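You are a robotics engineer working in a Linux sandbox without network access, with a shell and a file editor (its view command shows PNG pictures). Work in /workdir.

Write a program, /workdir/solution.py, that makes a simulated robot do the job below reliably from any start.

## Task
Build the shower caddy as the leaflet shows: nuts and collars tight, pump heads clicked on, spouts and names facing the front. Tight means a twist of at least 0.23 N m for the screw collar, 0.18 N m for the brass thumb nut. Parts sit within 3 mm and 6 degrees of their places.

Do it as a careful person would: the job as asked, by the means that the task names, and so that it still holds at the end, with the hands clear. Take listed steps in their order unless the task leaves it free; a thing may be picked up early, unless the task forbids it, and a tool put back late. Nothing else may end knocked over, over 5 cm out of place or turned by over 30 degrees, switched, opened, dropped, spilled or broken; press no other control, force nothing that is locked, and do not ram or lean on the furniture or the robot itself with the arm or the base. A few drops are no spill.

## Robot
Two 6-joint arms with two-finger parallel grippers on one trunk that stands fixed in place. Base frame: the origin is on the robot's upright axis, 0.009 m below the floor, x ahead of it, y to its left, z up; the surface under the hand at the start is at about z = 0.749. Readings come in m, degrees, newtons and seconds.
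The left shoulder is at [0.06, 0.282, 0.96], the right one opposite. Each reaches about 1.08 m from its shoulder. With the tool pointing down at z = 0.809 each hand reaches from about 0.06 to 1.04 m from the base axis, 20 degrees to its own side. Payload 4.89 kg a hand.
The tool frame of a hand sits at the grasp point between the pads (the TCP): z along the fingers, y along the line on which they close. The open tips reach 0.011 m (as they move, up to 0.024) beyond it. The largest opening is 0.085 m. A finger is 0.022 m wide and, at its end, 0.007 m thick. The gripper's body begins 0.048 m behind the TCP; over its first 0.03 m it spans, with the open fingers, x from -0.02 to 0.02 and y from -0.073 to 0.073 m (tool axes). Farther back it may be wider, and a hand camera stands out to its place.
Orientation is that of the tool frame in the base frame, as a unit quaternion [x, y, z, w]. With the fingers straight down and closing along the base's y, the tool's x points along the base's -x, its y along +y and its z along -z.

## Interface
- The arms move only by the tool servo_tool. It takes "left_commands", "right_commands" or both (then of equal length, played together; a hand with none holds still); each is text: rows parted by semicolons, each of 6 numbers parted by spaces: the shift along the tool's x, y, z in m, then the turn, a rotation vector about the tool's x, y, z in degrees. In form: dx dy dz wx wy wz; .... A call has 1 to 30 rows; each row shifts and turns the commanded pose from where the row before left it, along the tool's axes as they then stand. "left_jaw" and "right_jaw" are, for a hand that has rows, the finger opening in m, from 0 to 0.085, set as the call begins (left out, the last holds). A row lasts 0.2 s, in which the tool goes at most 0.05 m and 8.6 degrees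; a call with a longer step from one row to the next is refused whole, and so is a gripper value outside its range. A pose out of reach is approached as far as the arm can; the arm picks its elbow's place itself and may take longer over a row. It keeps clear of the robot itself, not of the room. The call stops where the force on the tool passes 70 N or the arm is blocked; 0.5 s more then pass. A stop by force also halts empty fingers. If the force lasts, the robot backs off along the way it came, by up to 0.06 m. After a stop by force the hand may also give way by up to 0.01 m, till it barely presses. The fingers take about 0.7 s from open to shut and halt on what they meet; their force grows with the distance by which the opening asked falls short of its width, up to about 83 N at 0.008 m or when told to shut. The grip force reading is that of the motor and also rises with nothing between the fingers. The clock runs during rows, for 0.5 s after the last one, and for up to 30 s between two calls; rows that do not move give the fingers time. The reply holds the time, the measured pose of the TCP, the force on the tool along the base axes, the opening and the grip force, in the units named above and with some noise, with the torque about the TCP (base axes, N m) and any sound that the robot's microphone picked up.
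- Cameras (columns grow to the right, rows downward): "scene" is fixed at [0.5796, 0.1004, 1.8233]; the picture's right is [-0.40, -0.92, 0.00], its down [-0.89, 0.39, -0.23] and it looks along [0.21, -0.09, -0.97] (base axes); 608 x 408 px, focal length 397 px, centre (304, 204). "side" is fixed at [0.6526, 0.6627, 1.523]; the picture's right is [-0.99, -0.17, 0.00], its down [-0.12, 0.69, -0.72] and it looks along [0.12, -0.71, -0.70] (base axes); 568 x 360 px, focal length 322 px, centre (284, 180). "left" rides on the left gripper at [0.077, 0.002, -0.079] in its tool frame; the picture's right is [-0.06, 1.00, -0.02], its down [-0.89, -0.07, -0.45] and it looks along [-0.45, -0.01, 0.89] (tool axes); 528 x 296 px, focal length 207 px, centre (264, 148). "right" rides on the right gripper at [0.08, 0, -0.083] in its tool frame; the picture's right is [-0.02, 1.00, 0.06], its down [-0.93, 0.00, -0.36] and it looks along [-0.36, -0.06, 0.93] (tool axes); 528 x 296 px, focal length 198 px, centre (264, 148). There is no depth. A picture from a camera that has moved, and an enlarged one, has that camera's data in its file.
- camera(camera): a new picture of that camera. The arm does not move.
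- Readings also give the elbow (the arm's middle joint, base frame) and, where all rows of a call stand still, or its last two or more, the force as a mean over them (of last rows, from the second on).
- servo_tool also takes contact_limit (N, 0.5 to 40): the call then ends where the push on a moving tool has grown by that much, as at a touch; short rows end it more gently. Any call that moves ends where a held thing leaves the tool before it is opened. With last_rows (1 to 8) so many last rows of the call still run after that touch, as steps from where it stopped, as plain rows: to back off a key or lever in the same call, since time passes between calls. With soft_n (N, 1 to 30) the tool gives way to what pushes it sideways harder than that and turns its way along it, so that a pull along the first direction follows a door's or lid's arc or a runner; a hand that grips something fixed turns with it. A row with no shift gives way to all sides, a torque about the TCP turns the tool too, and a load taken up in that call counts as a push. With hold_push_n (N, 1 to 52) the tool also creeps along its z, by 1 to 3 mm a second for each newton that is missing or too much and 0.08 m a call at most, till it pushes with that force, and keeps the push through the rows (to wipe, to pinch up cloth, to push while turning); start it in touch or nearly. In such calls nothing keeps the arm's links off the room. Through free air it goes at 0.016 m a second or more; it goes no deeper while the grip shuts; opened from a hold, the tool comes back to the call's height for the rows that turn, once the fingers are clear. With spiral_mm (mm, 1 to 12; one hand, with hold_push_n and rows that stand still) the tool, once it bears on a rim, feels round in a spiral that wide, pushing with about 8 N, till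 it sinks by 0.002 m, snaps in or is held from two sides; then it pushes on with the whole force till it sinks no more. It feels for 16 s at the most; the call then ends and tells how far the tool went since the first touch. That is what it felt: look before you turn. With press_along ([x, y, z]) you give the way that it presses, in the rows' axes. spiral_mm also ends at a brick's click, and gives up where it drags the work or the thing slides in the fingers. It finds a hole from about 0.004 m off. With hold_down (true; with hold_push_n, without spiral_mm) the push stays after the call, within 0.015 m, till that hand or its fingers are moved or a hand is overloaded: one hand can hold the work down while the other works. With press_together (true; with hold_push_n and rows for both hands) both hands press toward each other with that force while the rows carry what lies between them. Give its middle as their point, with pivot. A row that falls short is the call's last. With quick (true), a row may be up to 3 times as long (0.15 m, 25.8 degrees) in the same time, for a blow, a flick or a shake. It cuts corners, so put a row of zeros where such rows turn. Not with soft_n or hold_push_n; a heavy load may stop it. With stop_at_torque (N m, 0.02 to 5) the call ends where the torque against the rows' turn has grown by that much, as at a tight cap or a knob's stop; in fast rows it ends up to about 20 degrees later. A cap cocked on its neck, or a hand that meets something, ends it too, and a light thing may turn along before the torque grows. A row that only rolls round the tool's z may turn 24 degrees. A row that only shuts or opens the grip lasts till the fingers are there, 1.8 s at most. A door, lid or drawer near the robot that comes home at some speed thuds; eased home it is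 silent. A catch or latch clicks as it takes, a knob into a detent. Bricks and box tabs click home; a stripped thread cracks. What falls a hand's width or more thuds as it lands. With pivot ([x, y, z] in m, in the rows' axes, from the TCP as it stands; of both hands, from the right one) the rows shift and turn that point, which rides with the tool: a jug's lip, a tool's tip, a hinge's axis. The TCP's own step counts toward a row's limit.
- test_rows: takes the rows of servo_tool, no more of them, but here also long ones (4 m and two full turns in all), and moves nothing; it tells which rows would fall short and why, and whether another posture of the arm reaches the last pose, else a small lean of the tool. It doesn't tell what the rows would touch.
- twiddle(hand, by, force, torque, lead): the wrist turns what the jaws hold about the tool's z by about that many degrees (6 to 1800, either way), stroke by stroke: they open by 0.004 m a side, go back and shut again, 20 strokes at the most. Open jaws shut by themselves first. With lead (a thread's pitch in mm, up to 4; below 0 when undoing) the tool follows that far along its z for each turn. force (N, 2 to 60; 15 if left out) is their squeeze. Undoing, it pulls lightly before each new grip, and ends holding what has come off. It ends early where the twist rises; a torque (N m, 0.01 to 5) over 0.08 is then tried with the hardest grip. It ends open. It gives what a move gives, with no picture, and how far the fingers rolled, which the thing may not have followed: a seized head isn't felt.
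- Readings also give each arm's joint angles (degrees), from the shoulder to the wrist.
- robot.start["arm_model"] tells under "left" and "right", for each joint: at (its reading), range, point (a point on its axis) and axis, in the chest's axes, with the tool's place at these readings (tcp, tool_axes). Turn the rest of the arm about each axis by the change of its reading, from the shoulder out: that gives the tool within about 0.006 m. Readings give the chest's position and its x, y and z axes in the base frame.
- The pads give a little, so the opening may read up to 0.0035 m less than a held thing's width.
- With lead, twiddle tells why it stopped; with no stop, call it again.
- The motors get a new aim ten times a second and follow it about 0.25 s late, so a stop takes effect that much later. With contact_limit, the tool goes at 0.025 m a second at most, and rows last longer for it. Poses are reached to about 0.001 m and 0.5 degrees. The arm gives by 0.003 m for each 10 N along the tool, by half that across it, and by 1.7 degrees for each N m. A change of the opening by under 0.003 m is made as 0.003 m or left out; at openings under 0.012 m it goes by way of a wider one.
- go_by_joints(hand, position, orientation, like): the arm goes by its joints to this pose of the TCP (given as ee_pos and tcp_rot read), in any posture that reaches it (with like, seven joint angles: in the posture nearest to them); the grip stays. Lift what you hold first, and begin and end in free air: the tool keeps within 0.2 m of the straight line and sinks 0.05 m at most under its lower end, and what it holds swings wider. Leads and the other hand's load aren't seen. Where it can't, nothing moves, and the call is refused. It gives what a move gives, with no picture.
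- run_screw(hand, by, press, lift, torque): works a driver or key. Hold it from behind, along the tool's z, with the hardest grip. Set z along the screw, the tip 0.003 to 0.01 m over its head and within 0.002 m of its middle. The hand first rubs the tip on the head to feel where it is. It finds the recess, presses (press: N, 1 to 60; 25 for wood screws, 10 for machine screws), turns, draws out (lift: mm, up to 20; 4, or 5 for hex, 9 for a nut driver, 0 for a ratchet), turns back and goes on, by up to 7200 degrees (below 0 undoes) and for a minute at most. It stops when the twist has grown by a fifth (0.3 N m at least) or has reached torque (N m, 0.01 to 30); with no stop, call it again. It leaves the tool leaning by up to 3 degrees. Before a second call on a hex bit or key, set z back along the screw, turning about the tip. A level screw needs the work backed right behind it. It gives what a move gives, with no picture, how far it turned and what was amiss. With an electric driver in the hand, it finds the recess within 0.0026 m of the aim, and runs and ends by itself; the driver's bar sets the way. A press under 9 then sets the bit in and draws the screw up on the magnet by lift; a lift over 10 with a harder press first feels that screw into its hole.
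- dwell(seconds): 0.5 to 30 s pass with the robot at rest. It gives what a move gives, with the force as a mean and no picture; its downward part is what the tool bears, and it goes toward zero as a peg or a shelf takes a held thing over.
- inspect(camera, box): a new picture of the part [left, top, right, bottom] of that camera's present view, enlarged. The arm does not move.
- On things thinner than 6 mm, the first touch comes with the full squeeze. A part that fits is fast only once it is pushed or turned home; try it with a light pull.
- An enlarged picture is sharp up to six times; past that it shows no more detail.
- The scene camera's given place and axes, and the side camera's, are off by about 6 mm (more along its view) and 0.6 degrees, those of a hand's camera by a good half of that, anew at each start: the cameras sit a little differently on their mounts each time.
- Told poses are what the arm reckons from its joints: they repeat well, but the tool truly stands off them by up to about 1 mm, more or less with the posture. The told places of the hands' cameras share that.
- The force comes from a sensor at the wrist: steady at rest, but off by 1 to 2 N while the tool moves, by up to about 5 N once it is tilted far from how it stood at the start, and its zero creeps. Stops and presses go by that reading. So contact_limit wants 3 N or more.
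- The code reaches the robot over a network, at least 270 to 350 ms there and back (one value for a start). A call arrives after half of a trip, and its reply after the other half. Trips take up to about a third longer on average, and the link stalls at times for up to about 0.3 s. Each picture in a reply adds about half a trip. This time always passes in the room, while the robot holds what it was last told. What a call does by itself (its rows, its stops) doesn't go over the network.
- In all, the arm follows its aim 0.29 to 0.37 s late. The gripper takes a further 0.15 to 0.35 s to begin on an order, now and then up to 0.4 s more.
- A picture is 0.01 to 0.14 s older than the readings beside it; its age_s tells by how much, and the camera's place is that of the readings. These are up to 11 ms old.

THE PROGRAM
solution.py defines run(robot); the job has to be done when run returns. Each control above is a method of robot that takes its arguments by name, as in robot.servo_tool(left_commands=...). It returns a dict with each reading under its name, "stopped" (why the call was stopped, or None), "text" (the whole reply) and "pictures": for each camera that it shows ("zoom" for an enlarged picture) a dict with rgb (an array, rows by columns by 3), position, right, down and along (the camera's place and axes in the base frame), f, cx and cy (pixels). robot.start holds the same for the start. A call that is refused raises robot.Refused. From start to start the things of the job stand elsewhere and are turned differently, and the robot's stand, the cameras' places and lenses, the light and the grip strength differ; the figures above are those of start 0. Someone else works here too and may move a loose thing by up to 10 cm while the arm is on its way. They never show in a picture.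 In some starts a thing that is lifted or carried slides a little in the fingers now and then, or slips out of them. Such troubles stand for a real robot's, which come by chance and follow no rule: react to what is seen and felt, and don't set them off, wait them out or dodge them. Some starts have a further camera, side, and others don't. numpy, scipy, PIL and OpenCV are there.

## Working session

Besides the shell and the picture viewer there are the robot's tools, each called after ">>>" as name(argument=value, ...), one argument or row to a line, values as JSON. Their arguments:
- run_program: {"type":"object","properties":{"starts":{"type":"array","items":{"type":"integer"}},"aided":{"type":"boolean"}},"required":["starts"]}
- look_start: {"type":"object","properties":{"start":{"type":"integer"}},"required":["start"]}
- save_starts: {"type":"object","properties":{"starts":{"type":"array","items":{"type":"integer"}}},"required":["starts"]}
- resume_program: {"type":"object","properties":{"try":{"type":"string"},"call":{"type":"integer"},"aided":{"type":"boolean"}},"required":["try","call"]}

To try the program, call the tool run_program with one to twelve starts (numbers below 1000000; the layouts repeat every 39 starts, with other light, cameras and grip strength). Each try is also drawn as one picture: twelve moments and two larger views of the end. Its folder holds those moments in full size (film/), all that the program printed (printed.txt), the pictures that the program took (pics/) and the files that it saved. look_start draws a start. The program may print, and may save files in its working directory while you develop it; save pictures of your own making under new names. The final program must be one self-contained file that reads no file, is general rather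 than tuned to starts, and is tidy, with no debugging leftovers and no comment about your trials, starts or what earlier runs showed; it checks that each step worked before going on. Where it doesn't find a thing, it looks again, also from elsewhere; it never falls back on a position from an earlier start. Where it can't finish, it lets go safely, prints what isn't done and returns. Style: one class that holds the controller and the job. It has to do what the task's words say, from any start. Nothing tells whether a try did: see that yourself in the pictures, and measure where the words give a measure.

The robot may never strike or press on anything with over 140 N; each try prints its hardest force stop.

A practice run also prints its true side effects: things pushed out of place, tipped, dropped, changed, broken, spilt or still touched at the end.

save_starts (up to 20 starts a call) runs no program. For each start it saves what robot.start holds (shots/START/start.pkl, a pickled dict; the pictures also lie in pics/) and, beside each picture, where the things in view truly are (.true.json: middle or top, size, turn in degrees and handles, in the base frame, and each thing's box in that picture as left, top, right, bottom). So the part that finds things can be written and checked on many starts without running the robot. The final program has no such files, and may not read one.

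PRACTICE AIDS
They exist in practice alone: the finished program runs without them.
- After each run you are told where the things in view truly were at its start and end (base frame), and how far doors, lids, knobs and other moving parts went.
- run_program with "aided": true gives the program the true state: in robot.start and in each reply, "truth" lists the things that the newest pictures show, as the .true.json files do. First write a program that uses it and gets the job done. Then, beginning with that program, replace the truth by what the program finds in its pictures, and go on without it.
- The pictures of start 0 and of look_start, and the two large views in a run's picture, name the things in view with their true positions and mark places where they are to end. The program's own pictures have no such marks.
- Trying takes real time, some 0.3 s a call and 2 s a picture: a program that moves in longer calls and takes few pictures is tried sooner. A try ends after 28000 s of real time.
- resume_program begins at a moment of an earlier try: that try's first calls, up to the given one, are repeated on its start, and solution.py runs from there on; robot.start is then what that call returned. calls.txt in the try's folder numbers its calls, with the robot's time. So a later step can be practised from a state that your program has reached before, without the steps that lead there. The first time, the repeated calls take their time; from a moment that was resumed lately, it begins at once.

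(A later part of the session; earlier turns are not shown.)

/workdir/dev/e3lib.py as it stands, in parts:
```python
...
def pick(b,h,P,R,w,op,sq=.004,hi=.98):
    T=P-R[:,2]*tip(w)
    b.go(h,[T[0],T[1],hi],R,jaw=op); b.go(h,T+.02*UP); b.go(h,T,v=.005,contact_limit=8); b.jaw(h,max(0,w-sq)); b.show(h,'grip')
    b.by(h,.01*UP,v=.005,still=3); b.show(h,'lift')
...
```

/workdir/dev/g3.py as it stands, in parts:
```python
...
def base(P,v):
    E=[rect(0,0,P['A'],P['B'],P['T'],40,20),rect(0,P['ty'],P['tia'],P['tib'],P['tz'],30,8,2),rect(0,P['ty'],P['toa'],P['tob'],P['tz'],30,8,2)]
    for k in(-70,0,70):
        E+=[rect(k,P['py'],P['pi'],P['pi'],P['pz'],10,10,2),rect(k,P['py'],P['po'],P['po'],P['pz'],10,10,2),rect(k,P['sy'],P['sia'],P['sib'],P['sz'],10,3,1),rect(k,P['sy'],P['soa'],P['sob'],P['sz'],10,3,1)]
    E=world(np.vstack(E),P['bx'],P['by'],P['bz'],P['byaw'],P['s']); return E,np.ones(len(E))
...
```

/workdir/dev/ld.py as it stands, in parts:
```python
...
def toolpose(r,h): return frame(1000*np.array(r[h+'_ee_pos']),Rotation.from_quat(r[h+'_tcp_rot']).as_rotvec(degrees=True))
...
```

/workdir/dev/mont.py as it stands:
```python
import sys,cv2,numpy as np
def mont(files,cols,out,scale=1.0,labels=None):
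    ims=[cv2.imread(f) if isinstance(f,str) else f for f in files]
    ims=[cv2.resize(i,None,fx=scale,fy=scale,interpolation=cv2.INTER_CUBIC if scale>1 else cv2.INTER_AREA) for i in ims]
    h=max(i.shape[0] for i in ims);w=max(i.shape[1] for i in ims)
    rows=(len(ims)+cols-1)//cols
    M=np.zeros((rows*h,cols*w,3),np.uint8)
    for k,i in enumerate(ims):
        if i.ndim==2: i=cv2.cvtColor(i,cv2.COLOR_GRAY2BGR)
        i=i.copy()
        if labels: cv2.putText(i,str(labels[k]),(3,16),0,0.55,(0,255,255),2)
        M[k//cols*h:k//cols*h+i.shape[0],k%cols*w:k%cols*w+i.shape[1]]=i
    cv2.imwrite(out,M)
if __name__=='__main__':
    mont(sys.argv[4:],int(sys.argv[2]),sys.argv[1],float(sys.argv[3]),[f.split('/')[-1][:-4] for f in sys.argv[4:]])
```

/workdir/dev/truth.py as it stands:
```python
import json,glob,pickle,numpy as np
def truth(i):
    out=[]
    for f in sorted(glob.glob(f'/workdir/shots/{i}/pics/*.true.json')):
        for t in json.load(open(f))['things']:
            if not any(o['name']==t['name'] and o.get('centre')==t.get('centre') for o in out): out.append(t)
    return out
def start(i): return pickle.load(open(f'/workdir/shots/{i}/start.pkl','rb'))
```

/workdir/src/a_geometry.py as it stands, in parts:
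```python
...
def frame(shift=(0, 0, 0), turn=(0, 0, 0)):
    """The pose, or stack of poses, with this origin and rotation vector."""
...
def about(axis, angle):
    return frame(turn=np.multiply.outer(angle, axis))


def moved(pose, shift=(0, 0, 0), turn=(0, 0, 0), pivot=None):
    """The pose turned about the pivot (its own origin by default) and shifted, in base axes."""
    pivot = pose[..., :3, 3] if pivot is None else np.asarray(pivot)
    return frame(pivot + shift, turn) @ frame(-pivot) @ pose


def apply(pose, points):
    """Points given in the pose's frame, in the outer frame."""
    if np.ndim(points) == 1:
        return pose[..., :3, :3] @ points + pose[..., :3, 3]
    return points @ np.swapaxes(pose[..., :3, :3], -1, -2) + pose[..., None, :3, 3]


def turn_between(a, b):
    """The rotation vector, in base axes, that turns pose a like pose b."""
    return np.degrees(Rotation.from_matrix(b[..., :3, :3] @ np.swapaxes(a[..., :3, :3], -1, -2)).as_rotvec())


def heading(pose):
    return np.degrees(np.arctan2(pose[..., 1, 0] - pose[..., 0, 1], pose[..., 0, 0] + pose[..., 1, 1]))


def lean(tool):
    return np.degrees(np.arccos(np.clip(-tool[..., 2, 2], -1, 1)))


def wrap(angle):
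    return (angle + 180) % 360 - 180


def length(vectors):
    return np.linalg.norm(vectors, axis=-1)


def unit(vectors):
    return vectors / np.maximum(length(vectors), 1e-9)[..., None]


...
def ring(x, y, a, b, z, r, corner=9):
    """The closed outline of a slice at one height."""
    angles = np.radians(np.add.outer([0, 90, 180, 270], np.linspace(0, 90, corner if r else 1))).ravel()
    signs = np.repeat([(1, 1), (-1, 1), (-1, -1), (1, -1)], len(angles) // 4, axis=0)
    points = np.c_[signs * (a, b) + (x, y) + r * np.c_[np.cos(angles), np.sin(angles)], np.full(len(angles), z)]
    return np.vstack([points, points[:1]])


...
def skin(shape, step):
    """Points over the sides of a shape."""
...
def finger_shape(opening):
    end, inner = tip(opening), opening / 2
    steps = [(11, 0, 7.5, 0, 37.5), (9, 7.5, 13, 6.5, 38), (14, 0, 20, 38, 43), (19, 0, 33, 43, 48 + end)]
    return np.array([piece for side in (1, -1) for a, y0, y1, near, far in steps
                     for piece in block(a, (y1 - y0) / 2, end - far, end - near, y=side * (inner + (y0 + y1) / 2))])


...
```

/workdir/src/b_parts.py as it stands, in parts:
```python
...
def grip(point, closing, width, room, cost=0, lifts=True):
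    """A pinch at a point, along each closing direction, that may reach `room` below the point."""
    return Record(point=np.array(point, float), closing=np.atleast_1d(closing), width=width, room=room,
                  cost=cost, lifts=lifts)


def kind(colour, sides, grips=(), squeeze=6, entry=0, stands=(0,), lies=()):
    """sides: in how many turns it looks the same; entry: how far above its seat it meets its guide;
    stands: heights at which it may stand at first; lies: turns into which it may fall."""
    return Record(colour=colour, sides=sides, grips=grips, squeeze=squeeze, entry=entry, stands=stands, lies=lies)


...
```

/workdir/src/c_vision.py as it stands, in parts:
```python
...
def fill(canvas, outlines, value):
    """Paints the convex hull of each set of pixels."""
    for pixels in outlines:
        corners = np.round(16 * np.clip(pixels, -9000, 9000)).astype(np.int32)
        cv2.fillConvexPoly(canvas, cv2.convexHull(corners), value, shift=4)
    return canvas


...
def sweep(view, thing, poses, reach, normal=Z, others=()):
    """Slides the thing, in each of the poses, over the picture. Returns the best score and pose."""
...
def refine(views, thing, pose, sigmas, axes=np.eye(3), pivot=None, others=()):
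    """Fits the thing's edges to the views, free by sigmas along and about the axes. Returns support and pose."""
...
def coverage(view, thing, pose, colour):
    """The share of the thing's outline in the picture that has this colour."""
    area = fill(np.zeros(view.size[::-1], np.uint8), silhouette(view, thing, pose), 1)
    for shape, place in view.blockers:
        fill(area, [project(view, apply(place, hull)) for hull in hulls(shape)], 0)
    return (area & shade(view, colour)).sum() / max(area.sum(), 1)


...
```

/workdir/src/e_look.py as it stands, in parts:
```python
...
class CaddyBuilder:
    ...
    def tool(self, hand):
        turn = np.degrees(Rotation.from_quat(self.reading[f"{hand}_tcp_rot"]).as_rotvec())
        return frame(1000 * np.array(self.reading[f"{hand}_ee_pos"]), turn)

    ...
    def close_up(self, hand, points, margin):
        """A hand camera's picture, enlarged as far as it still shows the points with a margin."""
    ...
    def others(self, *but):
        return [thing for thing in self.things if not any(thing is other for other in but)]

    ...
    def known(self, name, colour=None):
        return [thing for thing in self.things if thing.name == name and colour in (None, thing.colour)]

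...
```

```bash
cd /workdir && cat > src/d_plan.py <<'EOF'


# ---------------------------------------------------------------- reach and room

CELL, MAP_CORNER, MAP_SIZE = 1.5, np.array([400, -900]), (640, 1200)
FULL_SPAN, FULL_SPIN, FULL_LEAN = 806, 168, 52
DOWN = about(Y, 180)
HAND_SKIN = skin(HAND_SHAPE, 16)


def cells(points):
    index = np.clip((points[..., :2] - MAP_CORNER) / CELL + 0.5, 0, np.array(MAP_SIZE) - 1).astype(int)
    return index[..., 0], index[..., 1]


def ground_plan(corners):
    return ((corners[:, :2] - MAP_CORNER) / CELL)[:, ::-1]


def widened(chart, margin):
    size = 2 * round(margin / CELL) + 1
    return cv2.dilate(chart, cv2.getStructuringElement(cv2.MORPH_ELLIPSE, (size, size)))


def relief(floor, things):
    """Height maps of the things on the floor, with everything widened by each of four margins."""
    chart = floor.copy()
    for corners in sorted((apply(thing.pose, hull) for thing in things for hull in thing.hulls),
                          key=lambda corners: corners[:, 2].max()):
        fill(chart, [ground_plan(corners)], float(corners[:, 2].max()))
    return {margin: widened(np.maximum(chart, floor), margin) for margin in (2, 5, 10, 20)}


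def headroom(chart, points):
    """How far the lowest of each set of points lies above a height map."""
    return (points[..., 2] - chart[cells(points)]).min(-1, initial=999)


def posture(hand, tools):
    """For tool poses: the arm's span, the last joint's angle, the way out from the shoulder, the arm's underside."""
    side = HANDS[hand]
    shoulder = np.array([60, 420 * side, 960])
    wrist = tools[..., :3, 3] - 242 * tools[..., :3, 2] - shoulder
    swing = np.arctan2(wrist[..., 1], wrist[..., 0]) + side * np.arcsin(134 / np.maximum(length(wrist[..., :2]), 134))
    outward = np.stack([np.cos(swing), np.sin(swing), 0 * swing], -1)
    across = np.cross(Z, outward)
    link = unit(np.cross(tools[..., :3, 2], across))
    forearm = wrist - 100 * link + 134 * side * across
    spin = np.degrees(np.arctan2((link * tools[..., :3, 1]).sum(-1), -(link * tools[..., :3, 0]).sum(-1)))
    underside = [share * forearm - side * aside * across - 52 * Z
                 for share in (1.04, 1, 0.95, 0.89, 0.83, 0.77) for aside in range(-50, 180 if share > 0.9 else 50, 45)]
    return Record(span=length(forearm), spin=spin, outward=outward, underside=shoulder + np.stack(underside, -2))


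def grasps(thing, scale):
    """All tool poses, in the thing's frame, that pinch it. Those of one family differ only by its symmetry."""
    found = []
    for hold in thing.kind.grips:
        closing, tilt = (grid.ravel() for grid in np.meshgrid(np.r_[hold.closing, hold.closing + 180], range(-50, 51, 5)))
        sin, cos = abs(np.sin(np.radians(tilt))), np.cos(np.radians(tilt))
        aside = np.maximum(11 - hold.room * scale / (2 * sin + 1e-9), 0)
        depth = (hold.room * scale - (11 - aside) * sin) / cos
        on_pad = np.c_[-np.sign(tilt) * aside, 0 * tilt, tip(hold.width * scale) - depth]
        poses = frame(hold.point * scale) @ about(Z, closing - 90) @ about(Y, 180 + tilt) @ frame(-on_pad)
        found += [Record(pose=pose, hold=hold, width=hold.width * scale, tilt=slant, cost=hold.cost + 0.5 * abs(slant),
                         family=(*np.round(back[:3, 3], 1), slant, turn % (360 // thing.kind.sides)))
                  for pose, back, turn, slant in zip(poses, inverse(poses), closing, tilt)]
    return found


def strain(hand, tools, opening, charts, lift):
    """A cost for each tool pose, for reach and for tight quarters; infinite where the hand cannot get there."""
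    low, high = posture(hand, tools), posture(hand, moved(tools, lift * Z))
    span = np.maximum(low.span, high.span)
    cost = np.maximum(span - 770, 0) / 3 + (low.spin / 60) ** 2
    cost[(span > FULL_SPAN) | (span < 300) | (abs(low.spin) > FULL_SPIN) | (lean(tools) > FULL_LEAN)] = np.inf
    live = np.isfinite(cost)
    fingers = apply(tools[live], skin(finger_shape(opening), 6))
    body = np.concatenate([apply(tools[live], HAND_SKIN), low.underside[live]], axis=1)
    for points, margin, room, price in ((fingers, 2, 0.3, np.inf), (fingers, 5, 0.3, 12), (fingers, 10, 0.3, 4),
                                        (body, 10, 6, np.inf), (body, 20, 16, 10)):
        cost[live] += np.where(headroom(charts[margin], points) < room, price, 0)
    return cost


def glide(hand, start, goal, shares):
    """Poses on the way between two poses; the hand turns the way round that its last joint allows."""
    ends = np.array([start, goal])
    headings = heading(ends @ DOWN)
    leans = turn_between(about(Z, headings) @ DOWN, ends)
    arms = posture(hand, ends)
    wanted = np.diff(np.degrees(np.arctan2(arms.outward[:, 1], arms.outward[:, 0])) - arms.spin)[0]
    twist = wanted + wrap(headings[1] - headings[0] - wanted)
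    blend = np.c_[1 - shares, shares]
    return frame(blend @ ends[:, :3, 3], blend @ leans) @ about(Z, headings[0] + shares * twist) @ DOWN


def straight(start, goal, step=40.0, turn=7.5):
    """The poses, one for each row, that lead from the start to the goal."""
    shift, rotation = goal[:3, 3] - start[:3, 3], turn_between(start, goal)
    count = int(max(length(shift) / step, length(rotation) / turn)) + 1
    shares = np.arange(1, count + 1)[:, None] / count
    return list(moved(start, shares * shift, shares * rotation))


def route(hand, start, goal, room):
    """Poses that rise, cross and stop over the goal. room(tools) tells how far each pose could sink."""
    count = len(straight(start, goal)) + 1
    while length(turn_between(*np.swapaxes([glide(hand, start, goal, np.array([i, i + 1]) / count)
                                            for i in (0, count // 2, count - 1)], 0, 1))).max() > 7.5:
        count += 2
    dense = glide(hand, start, goal, np.linspace(0, 1, 6 * count + 1))
    for _ in range(3):
        least = dense[:, 2, 3] - room(dense)
        least[[0, -1]] = np.maximum(least[[0, -1]], (start[2, 3], goal[2, 3]))
        least = ndimage.maximum_filter1d(least, 13)
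        dense[:, 2, 3] = np.minimum(np.maximum.accumulate(least), np.maximum.accumulate(least[::-1])[::-1])
        arms = posture(hand, dense)
        dense[:, :3, 3] -= np.maximum(arms.span - FULL_SPAN - 4, 0)[:, None] * arms.outward
        if arms.span.max() < FULL_SPAN + 5:
            break
    return dense[::6]
EOF
python3 - <<'EOF'
import sys; sys.path.insert(0,'dev')
from ld import *
print(len(HAND_SKIN),len(skin(finger_shape(40),6)))
for i in (0,1,2):
  s=start(i)
  for h in HANDS:
    T=toolpose(s,h); p=posture(h,T); q=s[h+'_joint angles']
    print(p.span,np.sqrt(425**2+392**2+2*425*392*np.cos(np.radians(q[3]))),p.spin,q[6], p.outward)
T=toolpose(s,'left')
for a in (-100,100): print(a,posture('left',moved(T,turn=a*Z)).spin)
g=glide('left',moved(T,turn=-150*Z),moved(moved(T,turn=150*Z),(100,0,-200),-30*Y),np.linspace(0,1,7)); print(posture('left',g).spin,lean(g))
EOF
grep -n "" runs/012_start5/log.txt | head -3 | cut -c1-250
```

```text
416 614
559.1709137093347 559.2734884563316 0.2747565585619532 -0.2 [1. 0. 0.]
600.2050659275046 600.359534526202 3.710767119482925 3.8 [1.   0.06 0.  ]
588.4257387201525 588.1475259671449 10.681091950025715 -10.7 [0.98 0.19 0.  ]
557.2836495675307 557.194805744229 18.307586473346163 18.4 [0.95 0.31 0.  ]
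525.9932528222654 526.310007302636 1.1826044427099622 -1.2 [1.   0.02 0.  ]
522.1121993197482 521.9433721712784 15.598966323527149 15.6 [0.96 0.27 0.  ]
-100 101.18260444270996
100 -98.81739555729006
[ 151.18  101.19   51.18    1.17  -48.85  -98.89 -148.93] [ 0.  5. 10. 15. 20. 25. 30.]
1: # 1 t 2.7 r1.6 l [0.6594 0.1696 1.0802] [-0.02  7.91 -0.23] F [0.3, -0.8, 0.8] T [0.12, 0.02, -0.03] gap 0.0853 0.0 elb 67.6 []
2: # 1 t 2.7 r1.6 r [ 0.6601 -0.1702  1.0802] [-0.01  7.91 -0.12] F [-0.1, 0.7, 0.2] T [-0.11, -0.01, 0.03] gap 0.0853 0.0 elb 67.3 []
3: # 10 t 10.0 r1.8 l [0.7799 0.4801 1.0502] [-5.01e+01  4.92e+00 -2.00e-02] F [0.4, -0.1, 0.7] T [0.01, 0.05, 0.0] gap 0.0853 0.1 elb 60.2 []
```

```bash
cd /workdir && cat > src/f_move.py <<'EOF'

    # ------------------------------------------------------------ moving

    def play(self, steps, jaw=None, **options):
        """Sends each hand its steps, one for each row. Returns whether a stop that was asked for ended them."""
        count = max(map(len, steps.values()))
        for first in range(0, count, 30):
            call = dict(options)
            for hand, each in steps.items():
                part = np.array([*each, *[STILL] * (count - len(each))][first:first + 30])
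                rows = np.c_[part[:, :3, 3] / 1000, turn_between(STILL, part)]
                call[f"{hand}_commands"] = "; ".join(" ".join(f"{value:.6f}" for value in row) for row in rows)
                if jaw is not None:
                    call[f"{hand}_jaw"] = float(np.clip(jaw, 0, 85)) / 1000
            self.reading.update(self.robot.servo_tool(**call))
            stopped = self.reading["stopped"]
            if stopped and ("left the tool" in stopped or not set(options) - {"quick"}):
                raise RuntimeError(stopped)
            if stopped:
                return True
        return False

    def lead(self, hand, poses, rest=0, **options):
        """Leads a hand through the poses and lets it rest for some rows."""
        return self.play({hand: steps_along([self.tool(hand), *poses]) + [STILL] * rest}, **options)

    def steer(self, hand, goal, **options):
        self.lead(hand, eased(self.tool(hand), goal), **options)

    def feel(self, hand, goal, force=5, step=2.0):
        """Moves slowly to a pose. Returns whether a touch ended the move."""
        return self.lead(hand, straight(self.tool(hand), goal, step), contact_limit=force)

    def jaws(self, hand, opening):
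        self.play({hand: [STILL]}, opening)

    def path(self, hand, goal, opening):
        """Poses that take a hand, and what it holds, over all that is in the way and down to the goal."""
        start, held = self.tool(hand), self.held if self.held and self.held.hand == hand else None
        chart = widened(relief(self.floor, self.others(held and held.thing)), 12)
        points = np.vstack([skin(finger_shape(opening), 8), HAND_SKIN]
                           + ([apply(held.offset, underside(held.thing.shape))] if held else []))

        def room(tools):
            free = np.minimum(headroom(chart, apply(tools, points)), headroom(chart, posture(hand, tools).underside))
            if held:
                return free - (30 if held.thing.name == "base" else 16)
            return np.minimum(free - 25, tools[:, 2, 3] - self.table - 170)

        way = route(hand, start, goal, room)
        poses = eased(start, way[0])
        for a, b in zip(way, way[1:]):
            poses += straight(a, b, 48, 8.4)
        return poses + eased(way[-1], goal)

    def travel(self, hand, goal, jaw=None):
        """Takes a hand to a pose through free air, after the other hand has made way."""
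        for other in HANDS:
            if other != hand and length((self.tool(other) - station(other, *self.PARK))[:3, 3]) > 30:
                self.lead(other, self.path(other, station(other, *self.PARK), self.gap(other)))
        self.lead(hand, self.path(hand, goal, max(jaw or 0, self.gap(hand))), jaw=jaw)

    def station_both(self, *place):
        paths = {hand: self.path(hand, station(hand, *place), 85) for hand in HANDS}
        self.play({hand: steps_along([self.tool(hand), *paths[hand]]) for hand in HANDS}, 85)

    def let_go(self, hand, rise):
        """Opens the fingers a little and lifts the hand."""
        self.held = None
        self.jaws(hand, self.gap(hand) + self.RELEASE + 1)
        self.steer(hand, moved(self.tool(hand), rise * Z))

    # ------------------------------------------------------------ planning

    def charts(self, *but):
        chart = relief(self.floor, self.others(*but))
        return {margin: widened(chart, margin) for margin in (2, 5, 10, 20)}

    def options(self, thing, pose, charts, slack):
        """For a thing in this pose: the cheapest grasp and its cost, by hand and family."""
        if thing.name not in self.grasps:
            self.grasps[thing.name] = grasps(thing, self.scale)
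        best = {}
        for width in {grasp.width for grasp in self.grasps[thing.name]}:
            group = [grasp for grasp in self.grasps[thing.name] if grasp.width == width]
            tools = self.off_table(pose @ np.array([grasp.pose for grasp in group]), width)
            for hand in HANDS:
                costs = strain(hand, tools, width + slack, charts, max(thing.kind.entry + 20, 40))
                for i in np.flatnonzero(np.isfinite(costs) & (abs(tools[:, 2, 1]) < 0.12)):
                    if costs[i] < best.get((hand, group[i].family), [np.inf])[0]:
                        best[hand, group[i].family] = (costs[i], group[i])
        return best

    def off_table(self, tools, width):
        """Tool poses raised as far as it takes for the pads to clear the table."""
        lowest = apply(tools, np.array([(11, 0, tip(width)), (-11, 0, tip(width))]))[..., 2].min(-1)
        return moved(tools, np.multiply.outer(np.maximum(self.table + 0.8 - lowest, 0), Z))

    def free(self, chart, poses, points):
        """In which of the poses the points all lie over bare table."""
        return np.all(abs(chart[cells(apply(poses, points))] - self.table) < 1, axis=-1)

    def stopover(self, thing, picks, places, charts):
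        """A pose on the table in which a thing can be put down and taken anew, and the plan that gets it there."""
        spots = np.mgrid[620:900:20, -500:501:20, :1].reshape(3, -1).T + self.table * Z
        around = np.vstack([ring(0, 0, 0, 0, 0, r, 5) for r in np.linspace(0, thing.radius + 25, 5)])
        spots = spots[self.free(charts[10], frame(spots), around)]
        poses = [thing.pose @ about(Z, 180)] if self.racked(thing, thing.pose) else []
        for target in ((700, 0), (720, thing.pose[1, 3] / 2), (720, thing.pose[1, 3])) if len(spots) else ():
            spot = spots[length(spots[:, :2] - target).argmin()]
            turns = np.arange(0, 360 / thing.kind.sides, 30)
            poses += list(frame(spot) @ about(Z, turns) @ frame(-thing.middle * (1, 1, 0)))
        ways = []
        for pose in poses:
            there = self.options(thing, pose, charts, self.APPROACH)
            first, second = pair(picks, there), pair(there, places)
            if first and second:
                ways.append((first.cost + second.cost - 40 * self.racked(thing, pose), pose, first))
        return min(ways, key=lambda way: way[0], default=(0, None, None))[1:]

    # ------------------------------------------------------------ taking and placing

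    def hover(self, thing, plan):
        """Brings the open hand over a thing and measures the thing from there. Returns the picture."""
        grip_pose = thing.pose @ plan.pick.pose
        self.travel(plan.hand, reachable(plan.hand, moved(grip_pose, np.clip(thing.radius, 40, 135) * Z)),
                    plan.pick.width + self.APPROACH)
        return self.locate(plan.hand, thing, 14)

    def take(self, thing, plan):
        """Grips the thing that the hand hovers over."""
        hand, width = plan.hand, plan.pick.width
        goal = self.off_table(thing.pose @ plan.pick.pose, width)
        above = moved(goal, (self.tool(hand)[2, 3] - goal[2, 3]) * Z)
        self.lead(hand, straight(self.tool(hand), reachable(hand, above))
                  + eased(reachable(hand, above), moved(goal, 20 * Z)))
        if self.feel(hand, goal, 6, 4) and self.tool(hand)[2, 3] > goal[2, 3] + 2.5:
            raise RuntimeError(f"the fingers met something beside the {thing.name}")
        self.jaws(hand, width - thing.kind.squeeze)
        if not -4.5 < self.gap(hand) - width < 2.5 or self.gap(hand) < 1.5:
            raise RuntimeError(f"the {thing.name} is not between the fingers")
        offset = inverse(self.tool(hand)) @ thing.pose
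        nominal = inverse(plan.pick.pose)
        offset = moved(inverse(plan.place.pose), apply(offset - nominal, plan.pick.point) * (1, 0, 1))
        self.held = Record(thing=thing, hand=hand, offset=offset, point=plan.place.point)

    def carry(self, pose):
        self.travel(self.held.hand, pose @ inverse(self.held.offset))
        self.held.thing.pose = self.in_hand()

    def in_hand(self):
        return self.tool(self.held.hand) @ self.held.offset

    def check_grip(self, view):
        """Measures how the held thing sits in the fingers."""
        held, pose = self.held, self.in_hand()
        closing = self.tool(held.hand)[:3, 1]
        axes = np.array([np.cross(closing, pose[:3, 2]), closing, pose[:3, 2]]).T
        pivot = apply(pose, held.point)
        clear, found = refine([view], held.thing, pose, (0.7, 0.4, 0.3, 0.2, 0.7, 0.7), axes, pivot)
        if clear < 0.55:
            swung = moved(pose, turn=np.outer(np.arange(-12, 13, 2), closing), pivot=pivot)
            _, guess = sweep(view, held.thing, swung, 8, axes[:, 0], view.blockers)
            clear, found = max((clear + 0.05, found), refine([view], held.thing, guess, (1, 1, 1, 0.3, 2, 3), axes, pivot),
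                               key=lambda fit: fit[0])
        if clear > 0.3:
            held.offset = inverse(self.tool(held.hand)) @ found
        elif coverage(view, held.thing, pose, held.thing.colour) < 0.3:
            raise RuntimeError(f"the {held.thing.name} has left the fingers")

    def put_down(self, pose):
        """Stands the held thing on the table, or back in its rack."""
        hand, thing = self.held.hand, self.held.thing
        self.carry(moved(pose, 14 * Z))
        self.check_grip(self.close_up(hand, apply(self.in_hand(), thing.corners), 8))
        self.steer(hand, moved(pose, 11 * Z) @ inverse(self.held.offset))
        self.feel(hand, moved(pose, -1.5 * Z) @ inverse(self.held.offset), 3)
        thing.pose = pose
        self.let_go(hand, 40)

    def insert(self, step):
        """Sets the held thing into its seat, lets go and looks whether it is there."""
        hand, thing = self.held.hand, self.held.thing
        entry = thing.kind.entry * self.scale
        self.carry(moved(self.seat(step), (entry + 10) * Z))
        for attempt in range(4):
            host = self.host(step)
            mouth = apply(moved(self.seat(step), entry * Z), thing.corners * (1, 1, 0))
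            view = self.close_up(hand, np.vstack([mouth - 22 * Z * (entry > 0), apply(self.in_hand(), thing.corners)]), 14)
            self.check_grip(view)
            thing.pose = self.in_hand()
            self.fit(view, host, 6)
            goal = self.seat(step) @ inverse(self.held.offset)
            self.steer(hand, moved(goal, (entry + 3) * Z))
            self.feel(hand, moved(goal, -Z), thing.kind.push, 2 if entry < 30 else 4)
            if self.tool(hand)[2, 3] > goal[2, 3] + 2 and attempt:
                self.play({hand: [STILL] * 3}, hold_push_n=max(thing.kind.push, 8), spiral_mm=1 + attempt,
                          press_along=list(-self.tool(hand)[2, :3]))
            if self.tool(hand)[2, 3] < goal[2, 3] + 2:
                break
            self.steer(hand, moved(self.tool(hand), (goal[2, 3] + entry + 10 - self.tool(hand)[2, 3]) * Z))
        else:
            raise RuntimeError(f"the {thing.name} does not go in")
        thing.pose, thing.seat = self.seat(step), step
        self.let_go(hand, 40)
        self.confirm(hand, thing)

    def host(self, step):
        """The thing that guides a step's part into its seat."""
        place = apply(self.base.pose, self.scale * step.place)
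        return min((thing for thing in self.known(step.host) if thing.seat or thing is self.base),
                   key=lambda thing: length(thing.pose[:2, 3] - place[:2]))

    def seat(self, step):
        pose, host = self.base.pose @ frame(self.scale * step.place), self.host(step)
        if host is not self.base:
            pose[:2, 3] = apply(host.pose, self.scale * (step.place - host.seat.place) * (1, 1, 0))[:2]
        return pose

    def confirm(self, hand, thing):
        """Checks by sight that a thing sits where it is meant to."""
        meant = thing.pose
        self.locate(hand, thing, 5)
        off = apply(thing.pose, thing.middle) - apply(meant, thing.middle)
        turn = turn_between(meant, thing.pose) * (1, 1, thing.kind.sides < ROUND)
        if length(off) > 2.8 or length(turn) > 5:
            raise RuntimeError(f"the {thing.name} sits askew")

    # ------------------------------------------------------------ screwing and pressing

    def stroke_plan(self, thing):
        """The hand, and the tool poses 10 degrees apart, of the handiest clockwise stroke round a thing."""
        charts, turns, choices = self.charts(thing), about(Z, -10 * np.arange(72)), []
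        for grasp in self.grasps[thing.name]:
            for hand in HANDS if grasp.closing == 0 and grasp.hold is thing.kind.grips[0] else ():
                tools = turns @ grasp.pose
                placed = moved(thing.pose, -6 * Z) @ tools
                costs = strain(hand, placed, grasp.width + self.RELEASE, charts, 30)
                runs, count = ndimage.label(np.isfinite(costs))
                choices += [(np.mean(costs[runs == run]) + grasp.cost + 900 / np.sum(runs == run), hand, grasp,
                             tools[runs == run][:31]) for run in range(1, count + 1) if np.sum(runs == run) > 3]
        if not choices:
            raise RuntimeError(f"no hand can turn the {thing.name}")
        return min(choices, key=lambda choice: choice[0])[1:]

    def screw(self, thing):
        """Runs a nut or collar down its thread stroke by stroke and tightens it."""
        step = thing.seat
        hand, grasp, arc = self.stroke_plan(thing)
        opening, span = grasp.width + self.RELEASE, 10 * (len(arc) - 1)
        upright = frame(thing.pose[:3, 3], heading(thing.pose) * Z)
        self.travel(hand, moved(upright @ arc[0], 24 * Z), opening)
        self.locate(hand, thing, 5)
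        top, bottom = self.seat(step)[2, 3], self.seat(step)[2, 3] - step.sink * self.scale
        upright[:3, 3] = (*thing.pose[:2, 3], top)
        axis, pitch = upright[:3, 3], step.pitch / 360

        def swing(angle, pace, sink=0.0):
            shares = np.linspace(0, 1, int(abs(angle) / pace) + 2)[:, None]
            return list(moved(self.tool(hand), -sink * shares * Z, -angle * shares * Z, axis)[1:])

        def turned_so_far():
            return (heading(upright @ arc[0] @ inverse(self.tool(hand))) + 20) % 360 - 20

        level, tight = top, False
        self.steer(hand, moved(upright @ arc[0], 12 * Z))
        self.feel(hand, upright @ arc[0], 8, 4)
        for _ in range(int(1.7 * step.sink / pitch / span) + 4):
            self.jaws(hand, grasp.width - 3.5)
            self.lead(hand, [moved(self.tool(hand), -Z)]
                      + [moved(pose, -Z) for pose in swing(span, 8.4 if grasp.tilt else 23, pitch * span)],
                      stop_at_torque=0.12)
            if self.reading["stopped"] and span - turned_so_far() > 15:
                tight = self.tighten(hand, lambda: swing(min(span - turned_so_far(), 75), 2.5), step.torque)
            level = max(level - pitch * turned_so_far(), bottom)
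            self.jaws(hand, opening)
            if tight:
                break
            back = swing(-turned_so_far(), 14 if grasp.tilt else 25)
            self.lead(hand, back + [moved(upright @ arc[0], (level - top) * Z)], quick=True)
        self.steer(hand, moved(self.tool(hand), 30 * Z))
        if not tight:
            raise RuntimeError(f"the {thing.name} does not get tight")
        thing.pose = moved(upright, (bottom - top) * Z)
        self.confirm(hand, thing)

    def tighten(self, hand, swing, torque):
        """Turns on slowly with the hardest grip. Returns whether the twist reached the torque."""
        self.jaws(hand, 0)
        return self.lead(hand, swing(), stop_at_torque=torque)

    def click_on(self, thing):
        """Presses a head down with the shut fingertips until it snaps onto its stem."""
        raise NotImplementedError
EOF
```

```text
(no output)
```

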